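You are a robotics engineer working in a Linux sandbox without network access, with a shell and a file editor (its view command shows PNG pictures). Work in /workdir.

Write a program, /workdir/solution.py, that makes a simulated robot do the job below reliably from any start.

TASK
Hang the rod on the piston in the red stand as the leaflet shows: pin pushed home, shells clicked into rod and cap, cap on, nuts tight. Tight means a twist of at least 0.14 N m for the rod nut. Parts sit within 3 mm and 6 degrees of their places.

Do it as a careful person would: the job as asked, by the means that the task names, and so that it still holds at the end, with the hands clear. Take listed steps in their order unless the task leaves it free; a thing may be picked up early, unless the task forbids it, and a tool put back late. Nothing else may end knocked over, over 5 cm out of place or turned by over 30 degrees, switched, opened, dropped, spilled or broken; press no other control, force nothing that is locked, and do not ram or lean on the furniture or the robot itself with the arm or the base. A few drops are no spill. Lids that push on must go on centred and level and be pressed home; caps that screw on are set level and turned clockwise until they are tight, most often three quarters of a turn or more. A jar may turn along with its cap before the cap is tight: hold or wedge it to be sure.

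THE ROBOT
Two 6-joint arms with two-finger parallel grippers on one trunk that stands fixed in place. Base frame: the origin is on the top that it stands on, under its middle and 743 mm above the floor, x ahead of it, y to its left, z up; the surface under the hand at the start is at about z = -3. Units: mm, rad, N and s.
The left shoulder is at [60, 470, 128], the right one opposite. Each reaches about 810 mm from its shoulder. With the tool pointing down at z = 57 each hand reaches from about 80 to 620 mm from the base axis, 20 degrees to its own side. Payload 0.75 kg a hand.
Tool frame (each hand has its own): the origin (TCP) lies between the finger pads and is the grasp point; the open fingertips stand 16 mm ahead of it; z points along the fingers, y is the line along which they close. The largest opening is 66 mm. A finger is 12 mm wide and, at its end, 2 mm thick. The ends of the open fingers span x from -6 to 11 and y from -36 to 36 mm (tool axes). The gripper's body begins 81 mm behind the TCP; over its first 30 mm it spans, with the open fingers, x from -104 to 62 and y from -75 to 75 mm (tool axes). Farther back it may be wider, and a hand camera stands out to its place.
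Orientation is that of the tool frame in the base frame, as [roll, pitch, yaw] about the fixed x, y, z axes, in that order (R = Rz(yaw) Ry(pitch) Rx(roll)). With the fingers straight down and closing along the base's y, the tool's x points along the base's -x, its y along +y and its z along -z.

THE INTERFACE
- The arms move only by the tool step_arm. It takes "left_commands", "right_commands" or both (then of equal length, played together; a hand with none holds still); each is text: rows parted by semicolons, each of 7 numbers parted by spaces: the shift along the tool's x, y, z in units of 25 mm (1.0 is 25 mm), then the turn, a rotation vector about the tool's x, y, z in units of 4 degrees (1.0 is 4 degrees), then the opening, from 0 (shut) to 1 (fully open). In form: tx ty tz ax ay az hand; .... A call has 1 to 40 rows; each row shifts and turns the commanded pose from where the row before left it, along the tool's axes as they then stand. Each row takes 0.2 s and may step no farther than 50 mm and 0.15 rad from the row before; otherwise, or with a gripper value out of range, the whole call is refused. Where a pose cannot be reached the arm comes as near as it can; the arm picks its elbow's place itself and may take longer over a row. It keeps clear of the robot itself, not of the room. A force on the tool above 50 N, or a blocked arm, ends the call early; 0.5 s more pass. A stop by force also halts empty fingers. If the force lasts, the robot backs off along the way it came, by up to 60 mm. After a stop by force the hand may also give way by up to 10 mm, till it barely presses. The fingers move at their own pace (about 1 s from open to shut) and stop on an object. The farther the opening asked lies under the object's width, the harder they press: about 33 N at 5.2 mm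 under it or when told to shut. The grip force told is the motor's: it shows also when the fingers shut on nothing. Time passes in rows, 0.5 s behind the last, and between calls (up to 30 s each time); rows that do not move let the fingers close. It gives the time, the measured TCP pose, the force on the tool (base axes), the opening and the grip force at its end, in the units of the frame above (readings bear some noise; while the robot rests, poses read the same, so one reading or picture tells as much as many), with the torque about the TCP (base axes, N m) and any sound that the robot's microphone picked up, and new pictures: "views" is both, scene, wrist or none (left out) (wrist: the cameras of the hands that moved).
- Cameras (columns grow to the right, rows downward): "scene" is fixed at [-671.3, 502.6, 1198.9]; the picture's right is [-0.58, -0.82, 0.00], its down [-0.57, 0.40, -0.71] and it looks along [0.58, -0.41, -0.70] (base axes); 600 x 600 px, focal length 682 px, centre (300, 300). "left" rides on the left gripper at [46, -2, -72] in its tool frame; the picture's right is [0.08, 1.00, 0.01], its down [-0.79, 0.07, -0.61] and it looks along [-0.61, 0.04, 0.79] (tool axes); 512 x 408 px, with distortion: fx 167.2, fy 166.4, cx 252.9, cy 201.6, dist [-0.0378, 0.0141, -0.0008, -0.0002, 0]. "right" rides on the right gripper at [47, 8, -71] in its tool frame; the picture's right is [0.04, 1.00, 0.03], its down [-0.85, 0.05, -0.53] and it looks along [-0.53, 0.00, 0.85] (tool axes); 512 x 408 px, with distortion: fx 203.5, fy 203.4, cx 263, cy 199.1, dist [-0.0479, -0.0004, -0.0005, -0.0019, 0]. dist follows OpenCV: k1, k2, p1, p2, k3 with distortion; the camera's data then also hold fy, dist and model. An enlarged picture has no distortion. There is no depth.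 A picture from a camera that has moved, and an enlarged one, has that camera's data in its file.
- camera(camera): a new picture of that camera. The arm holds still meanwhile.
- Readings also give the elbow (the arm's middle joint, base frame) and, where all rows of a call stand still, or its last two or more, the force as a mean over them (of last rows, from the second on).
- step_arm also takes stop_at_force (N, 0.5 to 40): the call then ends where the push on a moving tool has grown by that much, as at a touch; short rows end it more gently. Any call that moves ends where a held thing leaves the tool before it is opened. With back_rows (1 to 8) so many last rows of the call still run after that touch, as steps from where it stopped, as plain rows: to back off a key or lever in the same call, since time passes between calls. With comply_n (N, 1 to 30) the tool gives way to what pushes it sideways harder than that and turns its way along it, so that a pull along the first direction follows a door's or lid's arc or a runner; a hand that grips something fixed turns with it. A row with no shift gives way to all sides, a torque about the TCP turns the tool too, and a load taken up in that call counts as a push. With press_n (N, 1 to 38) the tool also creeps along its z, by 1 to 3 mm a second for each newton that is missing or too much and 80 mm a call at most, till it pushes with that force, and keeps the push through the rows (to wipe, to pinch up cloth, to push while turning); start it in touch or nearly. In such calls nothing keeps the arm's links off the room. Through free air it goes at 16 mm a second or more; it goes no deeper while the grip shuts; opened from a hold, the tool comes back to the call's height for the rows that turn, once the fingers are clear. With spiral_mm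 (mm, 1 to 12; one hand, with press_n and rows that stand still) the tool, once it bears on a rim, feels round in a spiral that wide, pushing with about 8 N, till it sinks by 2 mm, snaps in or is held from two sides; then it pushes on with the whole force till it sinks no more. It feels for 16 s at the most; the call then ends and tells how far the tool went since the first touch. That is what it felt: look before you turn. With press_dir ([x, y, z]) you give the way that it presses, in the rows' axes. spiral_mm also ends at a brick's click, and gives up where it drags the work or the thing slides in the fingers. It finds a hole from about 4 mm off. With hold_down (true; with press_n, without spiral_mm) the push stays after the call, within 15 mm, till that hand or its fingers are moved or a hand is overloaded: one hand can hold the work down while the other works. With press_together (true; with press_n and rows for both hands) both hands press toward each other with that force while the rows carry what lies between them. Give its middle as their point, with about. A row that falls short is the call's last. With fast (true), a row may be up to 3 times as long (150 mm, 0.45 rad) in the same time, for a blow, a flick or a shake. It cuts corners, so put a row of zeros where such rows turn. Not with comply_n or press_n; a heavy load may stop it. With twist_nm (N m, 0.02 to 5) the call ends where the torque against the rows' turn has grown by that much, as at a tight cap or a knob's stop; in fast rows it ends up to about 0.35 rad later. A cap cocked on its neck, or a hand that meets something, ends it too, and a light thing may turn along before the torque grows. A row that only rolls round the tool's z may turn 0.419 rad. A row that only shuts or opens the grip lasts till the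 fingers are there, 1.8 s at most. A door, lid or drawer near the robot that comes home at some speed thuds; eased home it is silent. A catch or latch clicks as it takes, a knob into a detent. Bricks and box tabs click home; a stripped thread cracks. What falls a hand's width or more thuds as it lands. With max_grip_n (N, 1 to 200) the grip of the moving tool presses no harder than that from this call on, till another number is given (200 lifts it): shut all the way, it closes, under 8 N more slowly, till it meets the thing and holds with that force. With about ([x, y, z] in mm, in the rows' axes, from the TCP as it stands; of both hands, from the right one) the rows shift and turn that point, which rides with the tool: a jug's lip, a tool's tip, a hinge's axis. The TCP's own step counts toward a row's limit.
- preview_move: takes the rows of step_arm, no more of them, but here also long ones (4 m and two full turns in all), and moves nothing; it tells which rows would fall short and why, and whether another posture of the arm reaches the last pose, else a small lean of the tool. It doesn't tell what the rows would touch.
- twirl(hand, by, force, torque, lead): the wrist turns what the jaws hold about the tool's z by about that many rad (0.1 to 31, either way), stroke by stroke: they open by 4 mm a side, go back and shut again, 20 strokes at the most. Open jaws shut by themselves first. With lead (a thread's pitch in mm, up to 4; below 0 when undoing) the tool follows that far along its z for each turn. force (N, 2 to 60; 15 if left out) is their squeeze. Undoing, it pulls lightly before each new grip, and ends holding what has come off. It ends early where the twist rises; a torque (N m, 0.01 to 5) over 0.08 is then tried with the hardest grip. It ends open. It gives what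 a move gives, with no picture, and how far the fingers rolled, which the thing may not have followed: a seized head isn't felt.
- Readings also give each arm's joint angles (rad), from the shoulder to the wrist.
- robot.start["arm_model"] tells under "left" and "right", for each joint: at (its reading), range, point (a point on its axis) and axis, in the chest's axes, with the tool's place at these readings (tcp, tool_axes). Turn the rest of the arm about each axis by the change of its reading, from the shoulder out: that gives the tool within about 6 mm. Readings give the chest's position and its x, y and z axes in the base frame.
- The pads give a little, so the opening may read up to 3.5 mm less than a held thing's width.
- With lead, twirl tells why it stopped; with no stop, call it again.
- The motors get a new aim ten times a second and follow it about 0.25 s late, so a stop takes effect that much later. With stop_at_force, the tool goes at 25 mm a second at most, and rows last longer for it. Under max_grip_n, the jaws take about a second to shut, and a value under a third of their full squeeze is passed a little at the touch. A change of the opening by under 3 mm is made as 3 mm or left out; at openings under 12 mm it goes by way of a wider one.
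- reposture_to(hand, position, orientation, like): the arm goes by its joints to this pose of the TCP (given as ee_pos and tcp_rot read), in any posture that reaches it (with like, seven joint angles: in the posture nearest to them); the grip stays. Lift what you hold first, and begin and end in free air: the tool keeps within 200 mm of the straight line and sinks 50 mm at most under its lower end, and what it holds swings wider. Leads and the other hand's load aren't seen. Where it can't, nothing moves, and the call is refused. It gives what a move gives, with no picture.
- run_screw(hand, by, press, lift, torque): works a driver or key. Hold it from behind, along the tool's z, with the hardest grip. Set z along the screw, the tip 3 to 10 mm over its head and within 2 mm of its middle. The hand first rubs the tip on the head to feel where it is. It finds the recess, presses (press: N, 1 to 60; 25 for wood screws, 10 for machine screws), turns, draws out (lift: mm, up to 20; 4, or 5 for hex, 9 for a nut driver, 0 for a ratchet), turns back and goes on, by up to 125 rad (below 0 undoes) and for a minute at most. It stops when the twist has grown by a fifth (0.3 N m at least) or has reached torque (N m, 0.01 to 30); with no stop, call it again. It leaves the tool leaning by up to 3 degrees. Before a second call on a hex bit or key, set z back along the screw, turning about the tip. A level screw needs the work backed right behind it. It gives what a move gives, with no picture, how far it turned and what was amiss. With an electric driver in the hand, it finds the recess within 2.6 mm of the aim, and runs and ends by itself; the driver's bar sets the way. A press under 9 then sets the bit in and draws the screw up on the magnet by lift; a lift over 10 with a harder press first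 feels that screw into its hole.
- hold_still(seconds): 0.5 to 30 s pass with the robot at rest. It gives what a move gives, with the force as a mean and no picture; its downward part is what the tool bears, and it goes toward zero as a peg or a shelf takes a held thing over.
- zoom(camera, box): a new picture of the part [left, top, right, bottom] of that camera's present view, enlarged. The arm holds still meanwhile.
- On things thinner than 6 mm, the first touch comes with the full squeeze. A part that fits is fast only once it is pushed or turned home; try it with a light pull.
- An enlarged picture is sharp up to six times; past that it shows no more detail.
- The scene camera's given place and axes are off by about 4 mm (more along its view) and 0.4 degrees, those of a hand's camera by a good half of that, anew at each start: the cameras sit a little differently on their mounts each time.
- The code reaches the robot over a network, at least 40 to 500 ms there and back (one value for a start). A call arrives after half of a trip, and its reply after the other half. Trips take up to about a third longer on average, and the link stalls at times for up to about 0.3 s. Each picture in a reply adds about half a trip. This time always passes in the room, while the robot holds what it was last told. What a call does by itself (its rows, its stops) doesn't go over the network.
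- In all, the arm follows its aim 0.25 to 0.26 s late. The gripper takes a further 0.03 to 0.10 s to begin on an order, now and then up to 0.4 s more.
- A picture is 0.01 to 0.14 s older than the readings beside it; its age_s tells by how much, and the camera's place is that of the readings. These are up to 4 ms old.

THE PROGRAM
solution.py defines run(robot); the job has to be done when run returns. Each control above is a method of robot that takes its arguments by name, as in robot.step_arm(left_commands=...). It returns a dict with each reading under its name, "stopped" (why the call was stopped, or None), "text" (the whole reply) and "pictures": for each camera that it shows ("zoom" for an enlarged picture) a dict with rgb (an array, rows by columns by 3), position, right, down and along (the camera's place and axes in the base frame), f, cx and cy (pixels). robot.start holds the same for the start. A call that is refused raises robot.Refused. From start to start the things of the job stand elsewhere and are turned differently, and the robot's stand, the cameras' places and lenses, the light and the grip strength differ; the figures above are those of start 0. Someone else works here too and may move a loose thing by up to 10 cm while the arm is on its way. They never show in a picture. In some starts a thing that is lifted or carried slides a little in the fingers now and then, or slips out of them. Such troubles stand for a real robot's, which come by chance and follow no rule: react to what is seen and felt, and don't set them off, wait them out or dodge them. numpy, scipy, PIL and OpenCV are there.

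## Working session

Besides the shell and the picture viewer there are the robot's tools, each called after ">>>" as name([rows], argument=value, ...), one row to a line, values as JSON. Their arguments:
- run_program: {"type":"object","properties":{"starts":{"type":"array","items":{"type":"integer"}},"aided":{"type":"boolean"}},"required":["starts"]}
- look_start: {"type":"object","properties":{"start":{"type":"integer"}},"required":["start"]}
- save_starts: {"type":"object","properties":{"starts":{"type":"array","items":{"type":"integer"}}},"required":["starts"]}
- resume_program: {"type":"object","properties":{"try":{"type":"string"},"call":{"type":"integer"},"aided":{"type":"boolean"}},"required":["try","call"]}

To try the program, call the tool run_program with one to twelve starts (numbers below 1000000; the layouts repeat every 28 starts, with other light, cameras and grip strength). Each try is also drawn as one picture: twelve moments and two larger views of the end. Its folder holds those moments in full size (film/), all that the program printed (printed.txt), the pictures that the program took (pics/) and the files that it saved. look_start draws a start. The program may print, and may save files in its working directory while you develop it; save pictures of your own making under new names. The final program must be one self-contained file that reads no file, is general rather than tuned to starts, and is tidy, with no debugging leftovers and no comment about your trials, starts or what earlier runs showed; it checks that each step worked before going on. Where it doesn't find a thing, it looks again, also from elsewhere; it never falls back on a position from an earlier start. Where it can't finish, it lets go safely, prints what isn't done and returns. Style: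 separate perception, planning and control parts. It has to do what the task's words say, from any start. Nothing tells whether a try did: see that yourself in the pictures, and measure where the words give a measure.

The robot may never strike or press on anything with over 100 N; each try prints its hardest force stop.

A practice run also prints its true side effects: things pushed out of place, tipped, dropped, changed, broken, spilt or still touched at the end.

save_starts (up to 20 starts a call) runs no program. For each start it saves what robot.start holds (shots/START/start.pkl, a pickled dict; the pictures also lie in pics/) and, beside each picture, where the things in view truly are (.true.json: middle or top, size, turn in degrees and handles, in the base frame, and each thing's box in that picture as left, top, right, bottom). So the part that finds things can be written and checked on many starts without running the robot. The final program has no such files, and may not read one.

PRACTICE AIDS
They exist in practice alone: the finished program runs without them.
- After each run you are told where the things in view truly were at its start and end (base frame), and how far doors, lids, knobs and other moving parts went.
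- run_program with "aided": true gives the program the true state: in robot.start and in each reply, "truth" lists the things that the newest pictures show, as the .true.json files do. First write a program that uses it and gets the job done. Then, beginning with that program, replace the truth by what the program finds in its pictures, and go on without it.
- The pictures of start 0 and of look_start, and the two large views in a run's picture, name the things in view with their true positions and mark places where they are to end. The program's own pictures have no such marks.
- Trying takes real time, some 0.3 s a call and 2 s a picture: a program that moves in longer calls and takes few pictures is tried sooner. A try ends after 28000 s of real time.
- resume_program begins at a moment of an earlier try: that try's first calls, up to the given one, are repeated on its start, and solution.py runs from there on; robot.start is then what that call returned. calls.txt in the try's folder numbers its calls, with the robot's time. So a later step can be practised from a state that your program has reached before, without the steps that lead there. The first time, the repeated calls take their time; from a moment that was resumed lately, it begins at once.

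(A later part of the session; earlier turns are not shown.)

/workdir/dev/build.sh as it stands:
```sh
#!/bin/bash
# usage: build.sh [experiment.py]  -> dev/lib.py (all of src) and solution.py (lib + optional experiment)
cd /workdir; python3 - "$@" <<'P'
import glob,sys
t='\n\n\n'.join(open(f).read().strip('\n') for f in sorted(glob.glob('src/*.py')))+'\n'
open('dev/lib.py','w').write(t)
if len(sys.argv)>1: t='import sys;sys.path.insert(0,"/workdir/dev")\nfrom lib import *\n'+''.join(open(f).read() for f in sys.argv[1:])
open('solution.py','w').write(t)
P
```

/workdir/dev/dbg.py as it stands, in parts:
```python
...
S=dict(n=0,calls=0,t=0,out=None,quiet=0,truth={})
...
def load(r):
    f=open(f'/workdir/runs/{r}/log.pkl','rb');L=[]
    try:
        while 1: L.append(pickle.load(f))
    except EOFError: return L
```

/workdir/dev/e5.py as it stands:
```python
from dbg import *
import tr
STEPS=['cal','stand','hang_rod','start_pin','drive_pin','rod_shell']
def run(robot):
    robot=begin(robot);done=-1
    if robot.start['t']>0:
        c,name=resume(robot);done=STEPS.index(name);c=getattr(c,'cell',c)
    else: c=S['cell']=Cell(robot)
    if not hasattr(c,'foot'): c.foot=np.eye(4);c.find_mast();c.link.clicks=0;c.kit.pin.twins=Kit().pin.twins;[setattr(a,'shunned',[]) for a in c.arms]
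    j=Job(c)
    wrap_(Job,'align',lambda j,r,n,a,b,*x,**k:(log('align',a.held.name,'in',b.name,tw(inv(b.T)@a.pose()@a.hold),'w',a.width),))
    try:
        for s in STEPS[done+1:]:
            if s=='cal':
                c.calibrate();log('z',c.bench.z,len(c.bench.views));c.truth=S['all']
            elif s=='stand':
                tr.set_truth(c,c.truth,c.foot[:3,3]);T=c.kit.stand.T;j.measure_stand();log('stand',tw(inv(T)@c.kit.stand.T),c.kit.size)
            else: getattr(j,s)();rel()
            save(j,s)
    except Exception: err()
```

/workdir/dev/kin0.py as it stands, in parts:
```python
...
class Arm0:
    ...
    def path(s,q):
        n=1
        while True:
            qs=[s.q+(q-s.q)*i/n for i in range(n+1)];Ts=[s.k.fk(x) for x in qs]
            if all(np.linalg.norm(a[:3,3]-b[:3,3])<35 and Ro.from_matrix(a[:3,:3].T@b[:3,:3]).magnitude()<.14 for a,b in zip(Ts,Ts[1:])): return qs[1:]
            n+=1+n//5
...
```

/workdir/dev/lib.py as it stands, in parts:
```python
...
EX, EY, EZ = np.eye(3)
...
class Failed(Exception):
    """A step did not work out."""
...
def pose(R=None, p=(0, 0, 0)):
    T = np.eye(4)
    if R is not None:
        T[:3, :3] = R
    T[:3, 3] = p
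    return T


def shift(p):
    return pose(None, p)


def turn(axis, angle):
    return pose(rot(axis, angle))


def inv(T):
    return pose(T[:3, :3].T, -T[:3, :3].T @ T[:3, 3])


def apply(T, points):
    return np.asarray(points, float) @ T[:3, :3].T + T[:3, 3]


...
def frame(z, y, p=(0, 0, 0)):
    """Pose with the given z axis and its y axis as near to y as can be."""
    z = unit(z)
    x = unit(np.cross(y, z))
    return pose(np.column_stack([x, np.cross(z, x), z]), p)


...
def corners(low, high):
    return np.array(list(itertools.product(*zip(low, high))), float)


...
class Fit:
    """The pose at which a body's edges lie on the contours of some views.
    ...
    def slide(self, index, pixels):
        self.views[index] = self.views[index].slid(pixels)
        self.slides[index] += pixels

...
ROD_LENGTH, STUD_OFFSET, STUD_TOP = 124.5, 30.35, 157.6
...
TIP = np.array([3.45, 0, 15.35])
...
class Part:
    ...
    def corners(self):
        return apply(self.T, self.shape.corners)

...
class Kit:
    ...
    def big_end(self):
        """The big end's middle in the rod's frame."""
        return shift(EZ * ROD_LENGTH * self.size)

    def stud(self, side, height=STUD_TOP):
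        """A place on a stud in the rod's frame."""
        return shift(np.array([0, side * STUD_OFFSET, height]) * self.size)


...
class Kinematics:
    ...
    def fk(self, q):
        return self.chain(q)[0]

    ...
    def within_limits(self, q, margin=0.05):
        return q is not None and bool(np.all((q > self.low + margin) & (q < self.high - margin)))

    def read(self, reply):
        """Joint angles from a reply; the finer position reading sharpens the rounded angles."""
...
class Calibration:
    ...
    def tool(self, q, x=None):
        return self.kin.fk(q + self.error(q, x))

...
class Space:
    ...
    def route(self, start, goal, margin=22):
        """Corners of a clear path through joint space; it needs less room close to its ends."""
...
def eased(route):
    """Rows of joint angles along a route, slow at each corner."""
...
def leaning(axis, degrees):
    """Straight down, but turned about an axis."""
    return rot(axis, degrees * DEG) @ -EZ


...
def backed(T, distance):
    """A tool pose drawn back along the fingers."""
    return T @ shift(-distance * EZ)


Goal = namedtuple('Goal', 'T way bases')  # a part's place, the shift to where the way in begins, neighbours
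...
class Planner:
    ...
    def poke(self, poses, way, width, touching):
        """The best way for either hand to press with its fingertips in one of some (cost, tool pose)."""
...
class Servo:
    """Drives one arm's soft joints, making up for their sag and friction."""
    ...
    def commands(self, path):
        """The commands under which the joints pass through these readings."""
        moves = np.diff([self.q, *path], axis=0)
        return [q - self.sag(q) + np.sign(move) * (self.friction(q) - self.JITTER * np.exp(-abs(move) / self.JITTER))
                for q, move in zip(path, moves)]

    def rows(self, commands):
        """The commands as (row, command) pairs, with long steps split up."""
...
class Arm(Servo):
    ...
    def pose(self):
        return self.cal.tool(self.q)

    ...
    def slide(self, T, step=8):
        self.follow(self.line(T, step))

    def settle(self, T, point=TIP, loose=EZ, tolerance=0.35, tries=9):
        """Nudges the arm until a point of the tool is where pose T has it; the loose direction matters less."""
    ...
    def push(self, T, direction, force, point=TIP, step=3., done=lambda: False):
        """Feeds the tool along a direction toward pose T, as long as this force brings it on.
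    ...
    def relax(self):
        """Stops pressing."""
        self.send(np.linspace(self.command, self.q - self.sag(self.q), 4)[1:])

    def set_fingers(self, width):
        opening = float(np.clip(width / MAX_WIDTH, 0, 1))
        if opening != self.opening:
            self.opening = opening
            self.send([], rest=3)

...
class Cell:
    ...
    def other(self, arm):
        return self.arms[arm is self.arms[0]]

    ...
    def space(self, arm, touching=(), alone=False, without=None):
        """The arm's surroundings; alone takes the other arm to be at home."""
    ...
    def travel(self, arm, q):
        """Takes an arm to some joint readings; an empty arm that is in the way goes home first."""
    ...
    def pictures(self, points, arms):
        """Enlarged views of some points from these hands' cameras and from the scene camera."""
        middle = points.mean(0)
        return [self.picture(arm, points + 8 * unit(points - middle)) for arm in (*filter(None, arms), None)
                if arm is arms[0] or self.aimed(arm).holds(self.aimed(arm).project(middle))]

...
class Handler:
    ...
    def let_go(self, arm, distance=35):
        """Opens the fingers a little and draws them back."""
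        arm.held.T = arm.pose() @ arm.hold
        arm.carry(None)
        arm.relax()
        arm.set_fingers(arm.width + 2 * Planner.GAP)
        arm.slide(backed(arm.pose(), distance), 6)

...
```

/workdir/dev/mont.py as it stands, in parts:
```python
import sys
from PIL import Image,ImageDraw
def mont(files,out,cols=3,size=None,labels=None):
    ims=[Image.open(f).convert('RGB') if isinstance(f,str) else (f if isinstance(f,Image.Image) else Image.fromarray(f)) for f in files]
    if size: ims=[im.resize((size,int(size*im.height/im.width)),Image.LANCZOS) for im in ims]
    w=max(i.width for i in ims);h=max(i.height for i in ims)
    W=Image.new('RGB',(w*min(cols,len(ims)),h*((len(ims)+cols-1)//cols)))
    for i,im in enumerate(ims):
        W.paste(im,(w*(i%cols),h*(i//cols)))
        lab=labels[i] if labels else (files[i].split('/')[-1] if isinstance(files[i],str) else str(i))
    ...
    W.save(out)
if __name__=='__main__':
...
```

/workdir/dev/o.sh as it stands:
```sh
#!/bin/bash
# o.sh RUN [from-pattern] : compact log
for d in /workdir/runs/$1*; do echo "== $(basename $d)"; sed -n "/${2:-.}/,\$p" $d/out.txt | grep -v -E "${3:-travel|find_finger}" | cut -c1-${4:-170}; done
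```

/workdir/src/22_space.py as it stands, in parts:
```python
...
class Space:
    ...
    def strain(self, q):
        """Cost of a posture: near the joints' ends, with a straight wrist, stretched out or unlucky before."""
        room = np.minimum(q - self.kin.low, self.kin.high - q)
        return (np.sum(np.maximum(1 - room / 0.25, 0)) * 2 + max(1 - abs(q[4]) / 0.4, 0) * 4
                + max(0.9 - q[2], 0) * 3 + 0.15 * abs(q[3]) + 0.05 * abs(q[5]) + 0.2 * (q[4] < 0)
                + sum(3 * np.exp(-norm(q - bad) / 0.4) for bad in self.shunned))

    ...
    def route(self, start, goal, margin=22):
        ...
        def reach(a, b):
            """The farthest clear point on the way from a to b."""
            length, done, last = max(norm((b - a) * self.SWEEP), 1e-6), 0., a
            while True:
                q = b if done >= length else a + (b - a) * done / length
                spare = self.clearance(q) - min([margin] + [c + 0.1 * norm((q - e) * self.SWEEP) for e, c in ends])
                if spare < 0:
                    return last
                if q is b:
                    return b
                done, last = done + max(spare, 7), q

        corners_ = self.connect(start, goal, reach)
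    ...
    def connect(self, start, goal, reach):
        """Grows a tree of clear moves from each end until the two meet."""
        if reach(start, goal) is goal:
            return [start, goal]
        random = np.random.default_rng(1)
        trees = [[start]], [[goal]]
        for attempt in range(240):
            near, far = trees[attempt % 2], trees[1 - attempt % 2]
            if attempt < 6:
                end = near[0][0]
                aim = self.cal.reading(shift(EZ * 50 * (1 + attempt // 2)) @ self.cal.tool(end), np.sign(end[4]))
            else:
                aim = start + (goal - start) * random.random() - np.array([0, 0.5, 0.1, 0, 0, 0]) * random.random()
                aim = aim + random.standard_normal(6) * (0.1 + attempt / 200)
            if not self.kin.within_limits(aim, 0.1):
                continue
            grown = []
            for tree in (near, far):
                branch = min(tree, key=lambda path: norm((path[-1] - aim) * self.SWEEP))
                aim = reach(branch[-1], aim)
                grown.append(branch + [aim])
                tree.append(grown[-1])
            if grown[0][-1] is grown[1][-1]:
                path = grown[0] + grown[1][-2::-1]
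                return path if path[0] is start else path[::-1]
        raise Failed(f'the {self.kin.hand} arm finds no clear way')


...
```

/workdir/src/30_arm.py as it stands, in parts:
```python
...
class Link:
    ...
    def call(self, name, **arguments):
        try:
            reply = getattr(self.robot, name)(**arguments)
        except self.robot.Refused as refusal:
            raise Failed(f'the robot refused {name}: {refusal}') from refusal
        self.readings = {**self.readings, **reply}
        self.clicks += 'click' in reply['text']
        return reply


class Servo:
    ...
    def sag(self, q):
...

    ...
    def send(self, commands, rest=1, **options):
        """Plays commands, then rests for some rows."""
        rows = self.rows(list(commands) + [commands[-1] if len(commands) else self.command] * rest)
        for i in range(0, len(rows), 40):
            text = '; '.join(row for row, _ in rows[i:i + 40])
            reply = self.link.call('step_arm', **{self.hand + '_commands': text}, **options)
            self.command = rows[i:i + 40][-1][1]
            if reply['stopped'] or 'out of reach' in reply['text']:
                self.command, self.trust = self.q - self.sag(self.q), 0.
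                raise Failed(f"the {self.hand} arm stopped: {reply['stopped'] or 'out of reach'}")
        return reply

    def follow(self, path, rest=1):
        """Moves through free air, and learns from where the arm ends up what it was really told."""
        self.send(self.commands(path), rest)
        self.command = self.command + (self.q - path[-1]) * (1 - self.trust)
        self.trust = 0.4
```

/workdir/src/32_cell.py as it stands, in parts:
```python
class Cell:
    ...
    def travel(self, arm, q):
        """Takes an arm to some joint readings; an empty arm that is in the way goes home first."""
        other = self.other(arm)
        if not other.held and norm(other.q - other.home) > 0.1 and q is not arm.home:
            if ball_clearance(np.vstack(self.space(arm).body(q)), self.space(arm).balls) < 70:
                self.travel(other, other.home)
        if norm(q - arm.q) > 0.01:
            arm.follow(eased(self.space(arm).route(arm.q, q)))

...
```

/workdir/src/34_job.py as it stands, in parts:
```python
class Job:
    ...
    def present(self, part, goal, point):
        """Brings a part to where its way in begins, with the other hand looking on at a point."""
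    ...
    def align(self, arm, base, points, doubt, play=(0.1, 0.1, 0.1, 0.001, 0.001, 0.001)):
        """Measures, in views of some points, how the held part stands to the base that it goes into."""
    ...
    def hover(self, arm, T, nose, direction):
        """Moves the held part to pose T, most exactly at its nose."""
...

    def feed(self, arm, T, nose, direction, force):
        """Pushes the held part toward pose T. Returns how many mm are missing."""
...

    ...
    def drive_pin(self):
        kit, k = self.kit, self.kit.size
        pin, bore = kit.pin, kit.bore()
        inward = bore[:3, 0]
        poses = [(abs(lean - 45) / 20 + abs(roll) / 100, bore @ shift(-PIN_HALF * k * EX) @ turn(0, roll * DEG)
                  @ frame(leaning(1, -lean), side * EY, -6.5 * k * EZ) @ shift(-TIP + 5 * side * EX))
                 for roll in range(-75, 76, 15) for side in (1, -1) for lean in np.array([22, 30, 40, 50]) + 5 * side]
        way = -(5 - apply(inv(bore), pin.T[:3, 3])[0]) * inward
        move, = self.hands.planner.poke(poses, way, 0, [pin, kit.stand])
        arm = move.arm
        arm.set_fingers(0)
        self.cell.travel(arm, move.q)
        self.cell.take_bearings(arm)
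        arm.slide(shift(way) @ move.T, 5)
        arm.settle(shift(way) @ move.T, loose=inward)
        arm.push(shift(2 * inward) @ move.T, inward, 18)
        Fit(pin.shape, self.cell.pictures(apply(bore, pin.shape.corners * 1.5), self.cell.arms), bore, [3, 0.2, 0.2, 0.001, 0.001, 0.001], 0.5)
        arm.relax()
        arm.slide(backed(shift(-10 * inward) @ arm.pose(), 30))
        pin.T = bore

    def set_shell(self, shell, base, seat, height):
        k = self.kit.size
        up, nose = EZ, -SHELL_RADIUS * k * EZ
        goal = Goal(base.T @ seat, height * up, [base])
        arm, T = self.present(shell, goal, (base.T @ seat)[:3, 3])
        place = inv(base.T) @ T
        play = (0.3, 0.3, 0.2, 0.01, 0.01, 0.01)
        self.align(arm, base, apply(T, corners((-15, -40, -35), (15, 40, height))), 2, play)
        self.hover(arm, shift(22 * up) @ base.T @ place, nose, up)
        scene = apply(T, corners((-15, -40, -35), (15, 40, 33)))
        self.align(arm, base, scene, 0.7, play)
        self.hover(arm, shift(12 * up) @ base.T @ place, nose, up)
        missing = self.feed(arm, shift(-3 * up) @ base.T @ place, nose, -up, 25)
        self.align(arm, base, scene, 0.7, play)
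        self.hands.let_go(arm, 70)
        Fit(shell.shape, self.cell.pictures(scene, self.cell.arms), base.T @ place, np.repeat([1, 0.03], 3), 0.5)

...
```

>>> resume_program(try="017_start10", call=211, aided=true)

```text
start 10: the program ran to its end; ended at 409 s after 2 calls; force stops 0; side effects: none; picture: runs/018_start10/film.png
truly, at the start (base frame, mm): studded rod middle [47.0, 214.0, 6.0], turned -172.0 degrees; wrist pin middle [115.0, 341.0, 17.0], turned -84.0 degrees; rod cap middle [399.0, -263.0, 10.0], turned 169.0 degrees; bearing shell middle [296.0, -94.0, 6.0], turned 97.0 degrees; bearing shell middle [305.0, -28.0, 6.0], turned 140.0 degrees; rod nut middle [262.0, -267.0, 1.0], turned 164.0 degrees; rod nut middle [188.0, -123.0, 1.0], turned -65.0 degrees; leaflet middle [358.0, 322.0, 133.0], turned -100.0 degrees; bare piston middle [158.0, 24.0, 33.0], turned -174.0 degrees
truly, at the end (base frame, mm): studded rod middle [159.0, 23.0, 106.0], turned 7.0 degrees; wrist pin middle [128.0, 20.0, 36.0], turned 109.0 degrees; rod cap middle [399.0, -263.0, 10.0], turned 169.0 degrees; bearing shell middle [296.0, -94.0, 6.0], turned 97.0 degrees; bearing shell middle [305.0, -28.0, 6.0], turned 140.0 degrees; rod nut middle [262.0, -267.0, 1.0], turned 164.0 degrees; rod nut middle [188.0, -123.0, 1.0], turned -65.0 degrees; bare piston middle [158.0, 24.0, 33.0], turned -173.0 degrees; leaflet middle [358.0, 322.0, 133.0], turned -100.0 degrees
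```

```bash
cd /workdir; dev/o.sh 018 . "find_mast"
```

```text
== 018_start10
[211 402s c0] resumed /workdir/runs/017_start10/ck_start_pin.key 0.00
[213 409s c1]   >> step_arm left hand out of reach, approached as far as the arm can: row 17 (row 17: the arm can't take that pose from this posture; short by 7.0 mm and 
[213 409s c1] ERROR Failed('the left arm stopped: out of reach') send:1341 < follow:1346 < travel:1486 < travel:1484 < drive_pin:1797 < run:20
```

```bash
cd /workdir/dev; cat > t11.py <<'E'
from dbg import *
S['quiet']=1
j=pickle.load(open('/workdir/runs/017_start10/ck_start_pin.pkl','rb'))[0];c=j.cell
L=load('018_start10');print([l for l in L[-1][3]['text'].split('\n') if 'reach' in l or 'left_joint' in l])
a=c.arms[0];R=c.space(a).route(a.q,a.home);print(np.array(R));P=a.rows(a.commands(eased(R)))
for i,(r,q) in enumerate(P):
    if 6<i<19: print(i+1,q)
E
python3 t11.py
```

```text
['left_joint angles: [1.302, -0.274, 0.0, 2.204, 0.344, -0.002, 0.972]', "left hand out of reach, approached as far as the arm can: row 17 (row 17: the arm can't take that pose from this posture; short by 7.0 mm and 0.035 rad)"]
[[-1.61  0.15  2.47 -0.49 -0.59 -1.16]
 [-1.61 -0.25  2.39 -0.32 -0.46 -1.32]
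 [ 0.   -0.35  1.45  0.    1.85  0.  ]]
8 [-1.62 -0.27  2.37 -0.32 -0.46 -1.32]
9 [-1.59 -0.27  2.36 -0.32 -0.43 -1.3 ]
10 [-1.56 -0.27  2.34 -0.31 -0.39 -1.28]
11 [-1.54 -0.27  2.33 -0.3  -0.35 -1.26]
12 [-1.5  -0.27  2.31 -0.3  -0.3  -1.23]
13 [-1.46 -0.28  2.29 -0.29 -0.25 -1.2 ]
14 [-1.42 -0.28  2.26 -0.28 -0.19 -1.16]
15 [-1.38 -0.28  2.23 -0.27 -0.12 -1.13]
16 [-1.33 -0.28  2.2  -0.26 -0.05 -1.09]
17 [-1.27 -0.29  2.17 -0.25  0.02 -1.04]
18 [-1.22 -0.29  2.14 -0.24  0.1  -1.  ]
19 [-1.16 -0.29  2.11 -0.23  0.19 -0.95]
```

```bash
cd /workdir && python3 - <<'E'
p='src/30_arm.py';t=open(p).read()
t+='''
    def traverse(self, path):
        """Follows a long path; past a straight wrist the arm has to be sent by its joints."""
        for index, (straight, rows) in enumerate(itertools.groupby(path, key=lambda q: abs(q[4]) < 0.15)):
            rows = list(rows)
            if index and not straight:
                command = rows[0] - self.sag(rows[0])
                T = self.kin.fk(command)
                self.link.call('reposture_to', hand=self.hand, position=T[:3, 3].tolist(),
                               orientation=Rotation.from_matrix(T[:3, :3]).as_euler('xyz').tolist(),
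                               like=np.insert(command * self.kin.sign, 2, 0).tolist())
                self.command, self.trust = command, 0.
                self.check()
            if not straight:
                self.follow(rows)
'''
a=t.index("            reply = self.link.call('step_arm'");b=t.index("    def follow(")
t=t[:a]+'''            self.link.call('step_arm', **{self.hand + '_commands': text}, **options)
            self.command = rows[i:i + 40][-1][1]
            self.check()

    def check(self):
        """Fails if the last move ended early."""
        reply = self.link.readings
        if reply['stopped'] or 'out of reach' in reply['text']:
            self.resume()
            raise Failed(f"the {self.hand} arm stopped: {reply['stopped'] or 'out of reach'}")

    def resume(self):
        """Goes on from where the arm is, after a move that the robot ended by itself."""
        self.command, self.trust = self.q - self.sag(self.q), 0.

'''+t[b:]
open(p,'w').write(t)
p='src/32_cell.py';t=open(p).read()
t=t.replace("arm.follow(eased(self.space(arm).route(arm.q, q)))","arm.traverse(eased(self.space(arm).route(arm.q, q)))")
open(p,'w').write(t)
p='src/22_space.py';t=open(p).read()
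t=t.replace("                done, last = done + max(spare, 7), q\n","                done, last = done + max(spare, 7), q if abs(q[4]) > 0.2 else last\n")
t=t.replace("            if not self.kin.within_limits(aim, 0.1):","            if not self.kin.within_limits(aim, 0.1) or abs(aim[4]) < 0.2:")
t=t.replace("+ max(1 - abs(q[4]) / 0.4, 0) * 4","+ np.interp(abs(q[4]), [0.2, 0.25, 0.45], [99, 3, 0])")
open(p,'w').write(t)
E
dev/build.sh dev/e5.py
```

```text
(no output)
```

>>> resume_program(try="017_start10", call=211, aided=true)

```text
start 10: the program ran to its end; ended at 545 s after 87 calls; force stops 0; side effects: none; picture: runs/019_start10/film.png
truly, at the start (base frame, mm): studded rod middle [47.0, 214.0, 6.0], turned -172.0 degrees; wrist pin middle [115.0, 341.0, 17.0], turned -84.0 degrees; rod cap middle [399.0, -263.0, 10.0], turned 169.0 degrees; bearing shell middle [296.0, -94.0, 6.0], turned 97.0 degrees; bearing shell middle [305.0, -28.0, 6.0], turned 140.0 degrees; rod nut middle [262.0, -267.0, 1.0], turned 164.0 degrees; rod nut middle [188.0, -123.0, 1.0], turned -65.0 degrees; leaflet middle [358.0, 322.0, 133.0], turned -100.0 degrees; bare piston middle [158.0, 24.0, 33.0], turned -174.0 degrees
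truly, at the end (base frame, mm): studded rod middle [159.0, 25.0, 106.0], turned 4.0 degrees; wrist pin middle [159.0, 24.0, 36.0], turned 94.0 degrees; rod cap middle [399.0, -263.0, 10.0], turned 169.0 degrees; bearing shell middle [159.0, 25.0, 147.0], turned -176.0 degrees; bearing shell middle [305.0, -28.0, 6.0], turned 140.0 degrees; rod nut middle [262.0, -267.0, 1.0], turned 164.0 degrees; rod nut middle [188.0, -123.0, 1.0], turned -65.0 degrees; bare piston middle [159.0, 24.0, 33.0], turned -176.0 degrees; leaflet middle [358.0, 322.0, 133.0], turned -100.0 degrees
```

```bash
cd /workdir; dev/o.sh 019 . "find_mast"
```

```text
== 019_start10
[211 402s c0] resumed /workdir/runs/017_start10/ck_start_pin.key 0.00
[215 416s c1] travel left [ 0.01 -0.35 1.44 0. 1.86 0. ] [314. 467. 375.]
[218 429s c2] travel right [ 1.6 0.29 2.32 0.59 -0.53 -2.05] [79. -6. 44.]
[221 432s c2] settle right 1 err [ 0.24 -0.31 -0.06] deg 0.17
[238 453s c2] push right 17 missing -0.27 err [0.04 2.01 3.11] deg 0.90 F [-13.0, -1.7, 1.5]
[241 453s c2] fit36 drive_pin pin sc 0.00 [] [-5.89 -0.15 0.14 0.01 0.01 0.01] sl []
[243 458s c2]    TRUTH rod[ 8  1 73] y179 t5 pin[1 0 3] y232 t85
[243 458s c2] CHECKPOINT drive_pin call 243
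[246 472s c2] travel right [0.96 0.4 1.54 0.09 1.25 0.85] [303. -93. 71.]
[250 474s c3] fit37 sight shell sc 0.64 [212, 186] [-2.1 0.45 -0.16 -0.27 0.05 1.11] sl [0.16 0.25]
[253 477s c3] fit38 sight shell sc 0.64 [148, 162] [-0.11 -0.04 0.05 -0.17 -0.01 -0.02] sl [0.13 0.28]
[255 481s c3] settle right 1 err [ 0.1 0.47 -0.23] deg 0.33
[260 487s c3] push right 5 missing 0.80 err [0.64 0.84 0.81] deg 0.31 F [0.7, 0.7, 8.8]
[263 498s c3] travel right [ 1.34 0.56 0.81 0.08 1.81 -0.34] [159. 24. 211.]
[265 506s c4] travel left [-0.78 0.25 1.33 -0.76 1.66 1.35] [260. 82. 270.]
[270 508s c5] fit39 align rod sc 0.53 [105, 290, 502] [-0.11 -0.24 -0.02 0.61 0.12 -2.19] sl [0.03 0.87 0.35]
[270 508s c5] fit40 align shell sc 0.56 [120, 119, 97] [-0.13 0.61 0.8 0.86 -0.29 0.04] sl [0.1 0.16 0.12]
[270 508s c5] align shell in rod [ 0.08 1.92 181.63 0.2 -2.49 -177.78] w 17.50
[272 514s c5] settle right 1 err [0.19 0. 0.43] deg 0.19
[275 514s c5] fit41 align rod sc 0.52 [114, 243, 220] [-0.02 -0.14 -0.04 -0.04 0.03 -0.1 ] sl [0.28 0.89 0.34]
[275 514s c5] fit42 align shell sc 0.53 [117, 85, 77] [ 0.31 0.07 -0.26 -0.03 -0.19 0.08] sl [0.08 0.11 0.06]
[275 514s c5] align shell in rod [ -0.08 0.28 143.59 -0.24 -0.18 -179.87] w 17.50
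[276 518s c5] settle right 0 err [-0.05 -0. -0.79] deg 0.17
[289 535s c6] push right 13 missing 3.10 err [0.59 1.95 3.1 ] deg 0.82 F [-2.1, -1.4, 26.9]
[292 535s c6] fit43 align rod sc 0.50 [156, 200, 192] [ 0.02 0.01 -0.09 -1.08 0. 0.1 ] sl [0.35 0.83 0.34]
[292 535s c6] fit44 align shell sc 0.56 [83, 36, 33] [ 0.15 -0.68 -0.01 0.51 0.2 -0.16] sl [0.12 0.07 0.15]
[292 535s c6] align shell in rod [ 0.28 0.21 121.59 -1.09 -1.92 179.73] w 17.50
[298 543s c6] fit45 set_shell shell sc 0.61 [175, 140, 156] [-0.07 -0.05 1.12 0.36 0.01 -0.18] sl [0.62 0.42 0.4 ]
[298 543s c6]    TRUTH rod[ 0  1 73] y180 t1 pin[0 0 3] y270 t90 shell[  0   1 114] y0 t1
[298 543s c6] CHECKPOINT rod_shell call 298
```

```bash
cd /workdir/dev; cat > tl.py <<'E'
"""tl.py RUN ck hand from to : tip path and force"""
from dbg import *
r,ck,h,a0,a1=sys.argv[1:6]
c=pickle.load(open(glob.glob(f'/workdir/runs/*{r[3:]}/ck_{ck}.pkl')[-1] if not os.path.exists(f'/workdir/runs/{r}/ck_{ck}.pkl') else f'/workdir/runs/{r}/ck_{ck}.pkl','rb'))[0].cell;a=c.arms[h=='r']
for n,i,k,x in load(r):
    if int(a0)<=i<=int(a1) and a.hand+'_joint angles' in x and n not in('zoom','camera'):
        print(i,n[:4],apply(inv(c.kit.stand.T)@a.cal.tool(a.kin.read(x)),TIP).round(1),*x[a.hand+'_wrist_force'],'|',x[a.hand+'_wrist_torque'][2],x[a.hand+'_width'],[v for kk,v in x.items() if 'sound' in kk or 'hear' in kk] or '')
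E
python3 tl.py 019_start10 drive_pin r 221 238; cd ..; python3 dev/mont.py view/a.png 1 1300 runs/019_start10/fit036.jpg runs/019_start10/fit044.jpg
```

```text
221 step [-69.1   6.4  36.9] -0.9 -4.2 2.3 | -0.04 0.0 
222 step [-65.4   6.3  36.3] -0.2 -3.5 1.2 | -0.01 0.0 
223 step [-62.3   6.5  36.5] -1.9 -3.6 1.3 | 0.0 0.0 
224 step [-58.6   6.2  36.6] -0.7 -3.4 2.5 | -0.04 0.0 
225 step [-54.7   6.7  37.1] -1.5 -4.8 2.1 | -0.01 0.0 
226 step [-51.7   6.6  36.9] -0.7 -5.1 1.4 | -0.05 0.0 
227 step [-47.1   6.4  37.1] -1.9 -3.8 2.2 | 0.0 0.0 
228 step [-43.4   5.6  36.8] -2.4 -3.5 1.5 | 0.04 0.0 
229 step [-39.6   5.7  37.5] -1.4 -4.1 1.6 | -0.02 0.0 
230 step [-36.    6.3  37.4] -2.8 -4.1 1.9 | 0.0 0.0 
231 step [-34.7   6.2  37.1] -2.4 -3.5 3.2 | 0.0 0.0 
232 step [-34.8   6.2  37. ] -2.5 -3.0 1.4 | -0.02 0.0 
233 step [-34.5   6.1  36.7] -4.4 -3.7 0.8 | 0.09 0.0 
234 step [-34.4   6.6  37.4] -4.1 -3.1 1.9 | 0.06 0.0 
235 step [-34.3   6.6  36.9] -8.2 -4.7 1.0 | 0.09 0.0 
236 step [-34.1   6.8  36.7] -11.5 -4.0 2.8 | 0.11 0.0 
237 step [-32.5   7.8  37.9] -16.3 -4.1 2.5 | 0.11 0.0 
238 step [-31.7   8.7  40.1] -13.0 -1.7 1.5 | 0.26 0.0 
```

View /workdir/view/a.png

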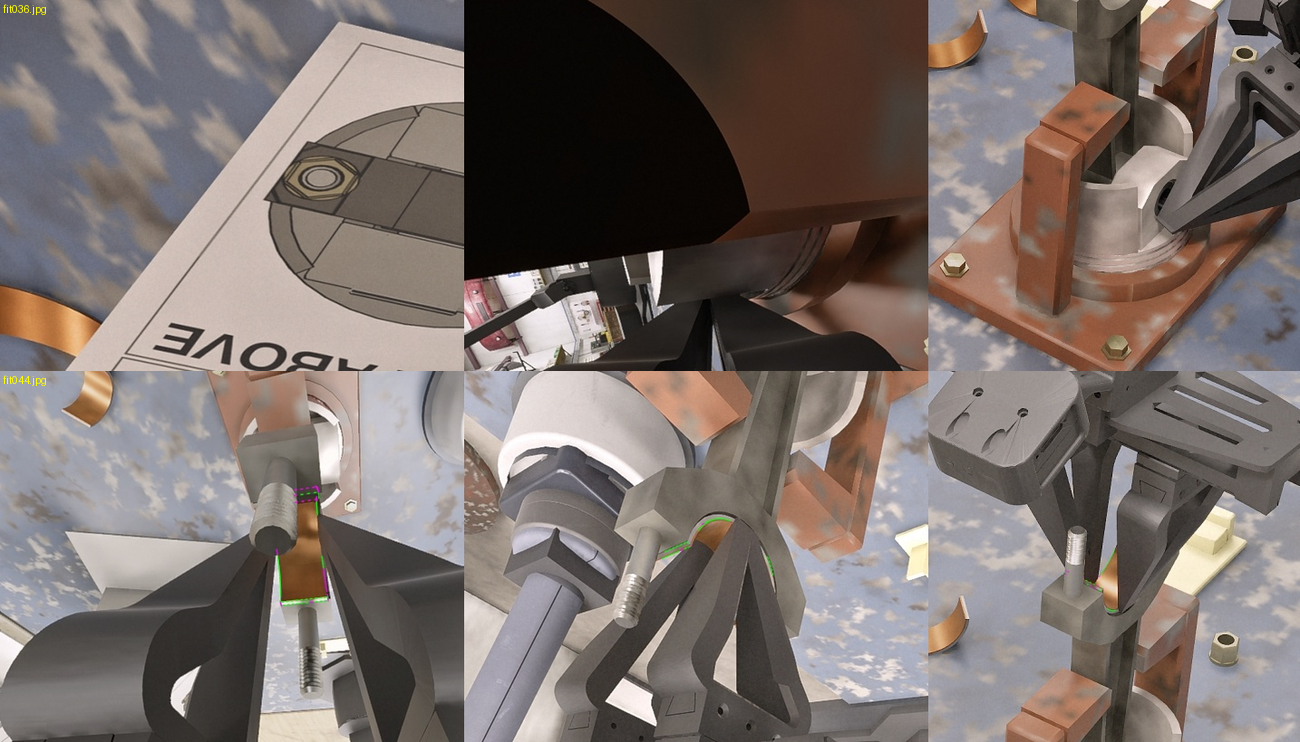

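```bash
cd /workdir
python3 - <<'E'
p='src/34_job.py';t=open(p).read()
a=t.index("        missing = self.feed(arm, shift(-3 * up)")
t=t[:a]+'''        missing = self.feed(arm, base.T @ place, nose, -up, 4)
        self.hands.let_go(arm, 70)
        shell.T = Fit(shell.shape, self.cell.pictures(scene, self.cell.arms), base.T @ place, np.repeat([1, 0.03], 3), 0.5).T

    def press_shell(self, shell, base, seat):
        k, T = self.kit.size, base.T @ seat
        poses = [(abs(lean) / 10, T @ frame(leaning(0, lean), side * EX, leaning(0, lean) * 20.1 * k) @ shift(-TIP))
                 for side in (1, -1) for lean in (0, 10, -10)]
        move, = self.hands.planner.poke(poses, 30 * EZ, 6, [shell, base])
        arm = move.arm
        arm.set_fingers(6)
        self.cell.travel(arm, move.q)
        arm.slide(shift(5 * EZ) @ move.T, 5)
        arm.settle(shift(5 * EZ) @ move.T)
        clicks = self.cell.link.clicks
        arm.push(shift(-5 * EZ) @ move.T, -EZ, 34, done=lambda: self.cell.link.clicks > clicks)
        arm.relax()
        arm.slide(backed(arm.pose(), 60))
        scene = apply(T, corners((-15, -40, -35), (15, 40, 33)))
        ground = Fit(base.shape, self.cell.pictures(scene, self.cell.arms), base.T, np.repeat([0.5, 0.02], 3), 1.)
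        shell.T = Fit(shell.shape, ground.views, ground.T @ seat, np.repeat([1, 0.03], 3), 0.15).T
        base.T = ground.T

    def rod_shell(self):
        self.set_shell(self.kit.shells[0], self.kit.rod, self.kit.big_end(), 62)

    def rod_press(self):
        self.press_shell(self.kit.shells[0], self.kit.rod, self.kit.big_end())

    def cap_shell(self):
        self.set_shell(self.kit.shells[1], self.kit.cap, np.eye(4), 40)

    def cap_press(self):
        self.press_shell(self.kit.shells[1], self.kit.cap, np.eye(4))
        self.kit.shells[1].T = None

    def put_cap(self):
        kit, k = self.kit, self.kit.size
        cap, rod, nose = kit.cap, kit.rod, np.zeros(3)
        studs = (STUD_TOP - ROD_LENGTH) * k
        goal = Goal(rod.T @ kit.big_end() @ turn(0, np.pi), (studs + 10) * EZ, [rod, kit.shells[0]])
        arm, T = self.present(cap, goal, goal.T[:3, 3] + studs * EZ)
        place = inv(rod.T) @ T
        play = (0.3, 0.3, 0.2, 0.01, 0.01, 0.01)
        scene = apply(rod.T @ kit.big_end(), corners((-15, -42, -25), (15, 42, 70)))
        self.align(arm, rod, scene, 2, play)
        self.hover(arm, shift((studs + 3) * EZ) @ rod.T @ place, nose, EZ)
        self.align(arm, rod, scene, 0.7, play)
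        self.hover(arm, shift((studs + 2) * EZ) @ rod.T @ place, nose, EZ)
        missing = self.feed(arm, shift(-2 * EZ) @ rod.T @ place, nose, -EZ, 10)
        self.align(arm, rod, scene, 0.7, play)
        self.hands.let_go(arm, 50)
'''
t=t.replace("        play = (0.3, 0.3, 0.2, 0.01, 0.01, 0.01)\n        self.align(arm, base, apply(T, corners((-15, -40, -35), (15, 40, height))), 2, play)","        play = (0.3, 0.3, 0.2, 0.01, 0.01, 0.01)\n        self.align(arm, base, apply(T, corners((-15, -40, -35), (15, 40, height))), 2, play if base is self.kit.rod else (3, 3, 1, .01, .01, .04))")
t=t.replace("inward, 18)","inward, 9)")
open(p,'w').write(t)
p='dev/e5.py';t=open(p).read()
t=t.replace("'rod_shell']","'rod_shell','rod_press','cap_shell','cap_press','put_cap']")
open(p,'w').write(t)
E
dev/build.sh dev/e5.py
```

```text
(no output)
```

>>> resume_program(try="019_start10", call=298, aided=true)

```text
start 10: the program ran to its end; ended at 838 s after 187 calls; force stops 0; side effects: none; picture: runs/020_start10/film.png
truly, at the start (base frame, mm): studded rod middle [47.0, 214.0, 6.0], turned -172.0 degrees; wrist pin middle [115.0, 341.0, 17.0], turned -84.0 degrees; rod cap middle [399.0, -263.0, 10.0], turned 169.0 degrees; bearing shell middle [296.0, -94.0, 6.0], turned 97.0 degrees; bearing shell middle [305.0, -28.0, 6.0], turned 140.0 degrees; rod nut middle [262.0, -267.0, 1.0], turned 164.0 degrees; rod nut middle [188.0, -123.0, 1.0], turned -65.0 degrees; leaflet middle [358.0, 322.0, 133.0], turned -100.0 degrees; bare piston middle [158.0, 24.0, 33.0], turned -174.0 degrees
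truly, at the end (base frame, mm): studded rod middle [159.0, 24.0, 106.0], turned 4.0 degrees; rod cap middle [160.0, 24.0, 172.0], turned -176.0 degrees; bearing shell middle [159.0, 24.0, 145.0], turned -176.0 degrees; bearing shell middle [160.0, 24.0, 168.0], turned -176.0 degrees; rod nut middle [262.0, -267.0, 1.0], turned 164.0 degrees; rod nut middle [188.0, -123.0, 1.0], turned -65.0 degrees; bare piston middle [159.0, 24.0, 33.0], turned -176.0 degrees; leaflet middle [358.0, 322.0, 133.0], turned -100.0 degrees
```

```bash
cd /workdir; dev/o.sh $(ls runs | tail -1) . "find_mast|travel"
```

```text
== 020_start10
[298 543s c1] resumed /workdir/runs/019_start10/ck_rod_shell.key -1.10
[304 560s c1] settle right 2 err [ 0.17 0.28 -0.22] deg 0.21
[311 569s c1]   >> step_arm heard: snap
[315 575s c1] push right 11 missing 5.09 err [1.76 1.66 5.09] deg 0.99 F [-2.3, -2.8, 31.8]
[320 579s c1] fit46 press_shell rod sc 0.57 [140, 281] [ 0.23 0.48 -0.44 -0.49 0.04 0.12] sl [0.49 0.06]
[320 579s c1] fit47 press_shell shell sc 0.46 [120, 126] [ 0.08 -0.05 0.01 -0.06 -0.02 -0.17] sl [0.02 0.02]
[320 579s c1]    TRUTH rod[ 0  1 73] y180 t1 pin[0 0 3] y270 t90 shell[  0   2 112] y0 t1
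[320 579s c1] CHECKPOINT rod_press call 320
[325 587s c2] fit48 sight shell sc 0.64 [164, 212] [-1.27 2.3 -0.09 -0.3 -0.04 0.49] sl [0.05 0.26]
[328 591s c2] fit49 sight shell sc 0.66 [150, 210] [-0.08 0.02 -0.1 -0.07 0.05 -0.01] sl [0.09 0.27]
[329 594s c2] settle right 0 err [-0.26 0.48 0.88] deg 0.21
[334 600s c2] push right 5 missing 0.68 err [0.49 1.05 0.68] deg 0.10 F [4.0, 6.8, -0.3]
[343 618s c4] fit50 align cap sc 0.51 [213, 403] [-1.57 0.5 -0.29 -0.04 0.11 0.54] sl [0.26 0.17]
[343 618s c4] fit51 align shell sc 0.59 [122, 141, 74] [-0.36 0.1 0.33 0.1 0.42 -0.11] sl [0.04 0.21 0.39]
[343 618s c4] align shell in cap [ 3.04 -3.36 40.48 0.15 0.54 -0.7 ] w 17.50
[348 626s c4] settle right 4 err [-0.09 -0.51 0.21] deg 0.45
[351 626s c4] fit52 align cap sc 0.50 [200, 390] [-0. 0.09 0.02 -0.05 0.13 0.08] sl [0.42 0.15]
[351 626s c4] fit53 align shell sc 0.61 [121, 138, 34] [ 0.32 -0.36 0.09 -0.19 -0.26 0.12] sl [0.09 0.21 0.34]
[351 626s c4] align shell in cap [ 0.16 0.12 22.27 -0.19 -0.3 0.48] w 17.50
[357 634s c4] settle right 5 err [-0.25 0.18 -0.93] deg 0.25
[367 646s c4] push right 10 missing 1.23 err [0.35 0.03 1.23] deg 0.24 F [-2.7, -1.4, 4.9]
[373 653s c4] fit54 set_shell shell sc 0.70 [194, 153] [-0.41 0.43 1. -0.06 -0.26 -0.19] sl [0.27 0.08]
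[373 653s c4]    TRUTH rod[ 0  1 73] y180 t1 pin[0 0 3] y270 t90 shell[  0   2 112] y0 t1
[373 653s c4] CHECKPOINT cap_shell call 373
[383 675s c5] settle right 6 err [-0.29 -0.05 0.05] deg 0.26
[391 685s c5]   >> step_arm heard: snap
[394 688s c5] push right 11 missing 6.09 err [0.07 0.6 6.09] deg 0.40 F [-2.6, 0.5, 37.6]
[399 693s c5] fit55 press_shell cap sc 0.46 [250, 346] [-0.31 -0.47 -0.19 -0.01 -0.3 0.04] sl [0.51 1.34]
[399 693s c5] fit56 press_shell shell sc 0.52 [133, 157] [ 0.04 -0.16 0.05 -0.28 0.05 0.21] sl [0.06 0.07]
[399 693s c5]    TRUTH rod[ 0  1 73] y180 t1 pin[0 0 3] y270 t90 shell[  0   2 112] y0 t1
[399 693s c5] CHECKPOINT cap_press call 399
[404 716s c18] fit57 sight cap sc 0.44 [319, 387] [-0.81 0.8 0.02 -0.21 0.07 -0. ] sl [0.61 0.72]
[407 719s c18] fit58 sight cap sc 0.41 [297, 387] [-0.36 0.1 0.4 0.08 -0.19 -0.06] sl [0.4 0.64]
[410 724s c18] settle right 2 err [0.02 0.43 0.54] deg 0.50
[411 725s c18] push right 1 missing -0.57 err [-1.22 0.15 -0.57] deg 0.37 F [1.9, 1.0, 1.8]
[423 748s c18] fit59 sight cap sc 0.49 [305, 284, 190] [-0.83 -0.36 0.54 -0.28 0.15 0.94] sl [0.38 0.54 0.4 ]
[427 752s c19] fit60 sight cap sc 0.51 [303, 284, 117] [ 0.45 0.1 0.12 0.05 -0.04 -0.05] sl [0.35 0.53 0.24]
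[429 756s c19] settle left 1 err [ 0.48 0.06 -1.26] deg 0.41
[430 758s c19] push left 1 missing -0.92 err [-0.63 -1.08 -0.48] deg 0.34 F [-2.1, 4.3, 1.5]
[438 776s c19] cal rejected left [ 8.26 2.02 -2.71 -2.42 -4.16 -1.81]
[445 790s c20] fit61 align rod sc 0.57 [61, 449, 494] [-0.17 0. 0. 0.98 -0.11 0. ] sl [1.94 0.15 0.39]
[445 790s c20] fit62 align cap sc 0.40 [381, 294, 284] [-1.6 -0.27 -1.14 0.77 -0.13 -0.16] sl [0.56 0.25 0.34]
[445 790s c20] align cap in rod [ 2.27 2.91 167.02 -0.17 179.91 -2.66] w 19.90
[455 804s c20] settle left 9 err [1.38 0.46 0.19] deg 0.25
[458 804s c20] fit63 align rod sc 0.57 [70, 420, 460] [-0.1 0.05 -0. -0.16 0.02 0.01] sl [1.23 0.31 0.44]
[458 804s c21] fit64 align cap sc 0.44 [382, 291, 288] [ 0.7 -0.21 0.75 -0.31 0.31 -0.06] sl [0.42 0.26 0.12]
[458 804s c21] align cap in rod [ 0.71 -0.2 156.08 0.21 -179.94 -0.89] w 19.90
[462 810s c21] settle left 3 err [0.28 0.05 0.43] deg 0.33
[479 830s c21] push left 17 missing 1.93 err [ 0.27 -0.46 1.93] deg 0.56 F [0.7, -0.6, 13.6]
[482 830s c21] fit65 align rod sc 0.53 [120, 245, 303] [-0.05 -0.06 0.05 0.03 0.02 -0.01] sl [1.54 0.39 0.61]
[482 830s c21] fit66 align cap sc 0.41 [352, 259, 272] [-0.06 0.45 -0.21 -0.34 0.19 0.03] sl [0.29 0.2 0.11]
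[482 830s c21] align cap in rod [ 0.22 0.23 121.47 0.04 -179.94 0.38] w 19.90
[485 838s c21]    TRUTH rod[ 0  0 72] y180 t0 pin[0 0 3] y270 t90 cap[  1   0 139] y0 t180 shell[  0   0 112] y0 t0 shell[  1   0 135] y0 t180
[485 838s c21] CHECKPOINT put_cap call 485
```

```bash
cd /workdir && sed -i "s/self.clicks += 'click' in reply\['text'\]/self.clicks += any(sound in str(reply.get('heard')) for sound in ('click', 'snap'))/" src/30_arm.py && cat >> src/34_job.py <<'E'

    def set_nut(self):
        kit, k, side = self.kit, self.kit.size, -1
        nut, rod, nose = kit.nuts[0], kit.rod, np.zeros(3)
        side = -np.sign(rod.T[1, 1])
        goal = Goal(rod.T @ kit.stud(side, STUD_TOP - 8), 16 * EZ, [rod, kit.cap])
        arm, T = self.present(nut, goal, goal.T[:3, 3])
        place = inv(rod.T) @ T
        play = (0.3, 0.3, 0.2, 0.01, 0.01, 0.01)
        scene = apply(goal.T, corners((-25, -25, -35), (25, 25, 32)))
        self.align(arm, rod, scene, 1.5, play)
        self.hover(arm, shift(11 * EZ) @ rod.T @ place, nose, EZ)
        self.align(arm, rod, scene, 0.6, play)
        self.hover(arm, shift(10 * EZ) @ rod.T @ place, nose, EZ)
        self.feed(arm, rod.T @ place, nose, -EZ, 4)
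        self.align(arm, rod, scene, 0.6, play)

    def try_twirl(self):
        arm = next(a for a in self.cell.arms if a.held)
        for _ in range(6):
            self.cell.link.call('twirl', hand=arm.hand, by=12., force=15., torque=0.25, lead=1.25)
            self.cell.pictures(arm.held.corners(), [self.cell.other(arm)])
E
python3 - <<'E'
p='dev/e5.py';t=open(p).read()
t=t.replace("'put_cap']","'put_cap','set_nut','try_twirl']")
open(p,'w').write(t)
E
dev/build.sh dev/e5.py; cd dev;  python3 tl.py 020_start10 put_cap r 306 312;python3 tl.py 020_start10 put_cap r 387 392
```

```text
306 step [  2.    1.5 144.5] 2.9 10.9 3.0 | 0.07 5.0 
307 step [  1.9   1.5 144.5] 2.3 10.3 3.4 | 0.05 5.0 
308 step [  2.    1.7 144.1] 1.4 5.7 11.3 | 0.01 5.0 
309 step [  2.    1.  143.9] 0.3 -2.5 10.1 | 0.03 5.0 
310 step [  2.3   1.9 143.9] 0.5 0.3 12.0 | 0.01 5.0 
311 step [  2.1   1.7 142.6] -1.3 -5.3 15.2 | 0.02 5.0 ['snap']
312 step [  2.1   1.8 142.6] 1.7 2.7 20.4 | 0.02 5.0 
387 step [ 211.  -309.1   12.5] 0.1 0.6 8.1 | -0.09 5.0 
388 step [ 210.9 -309.2   12.4] 0.1 0.4 11.4 | -0.05 5.0 
389 step [ 211.  -309.4   12.3] 0.6 1.2 14.8 | -0.03 5.0 
390 step [ 211.2 -309.2   12.1] -2.1 -0.2 22.1 | -0.03 5.0 
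391 step [ 210.5 -309.    11.3] -6.3 -2.4 26.0 | 0.15 5.0 ['snap']
392 step [ 210.5 -309.    11.2] -3.6 -1.7 28.3 | -0.04 5.0 
```

>>> resume_program(try="020_start10", call=485, aided=true)

```text
start 10: the program ran to its end; ended at 977 s after 59 calls; force stops 0; side effects: none; picture: runs/021_start10/film.png
truly, at the start (base frame, mm): studded rod middle [47.0, 214.0, 6.0], turned -172.0 degrees; wrist pin middle [115.0, 341.0, 17.0], turned -84.0 degrees; rod cap middle [399.0, -263.0, 10.0], turned 169.0 degrees; bearing shell middle [296.0, -94.0, 6.0], turned 97.0 degrees; bearing shell middle [305.0, -28.0, 6.0], turned 140.0 degrees; rod nut middle [262.0, -267.0, 1.0], turned 164.0 degrees; rod nut middle [188.0, -123.0, 1.0], turned -65.0 degrees; leaflet middle [358.0, 322.0, 133.0], turned -100.0 degrees; bare piston middle [158.0, 24.0, 33.0], turned -174.0 degrees
truly, at the end (base frame, mm): studded rod middle [159.0, 24.0, 106.0], turned 4.0 degrees; rod cap middle [159.0, 23.0, 172.0], turned -176.0 degrees; bearing shell middle [159.0, 23.0, 145.0], turned -176.0 degrees; bearing shell middle [159.0, 23.0, 168.0], turned -176.0 degrees; rod nut middle [161.0, -6.0, 191.0], turned 74.0 degrees; rod nut middle [188.0, -123.0, 1.0], turned -65.0 degrees; bare piston middle [158.0, 24.0, 33.0], turned -176.0 degrees; leaflet middle [358.0, 322.0, 133.0], turned -100.0 degrees
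```

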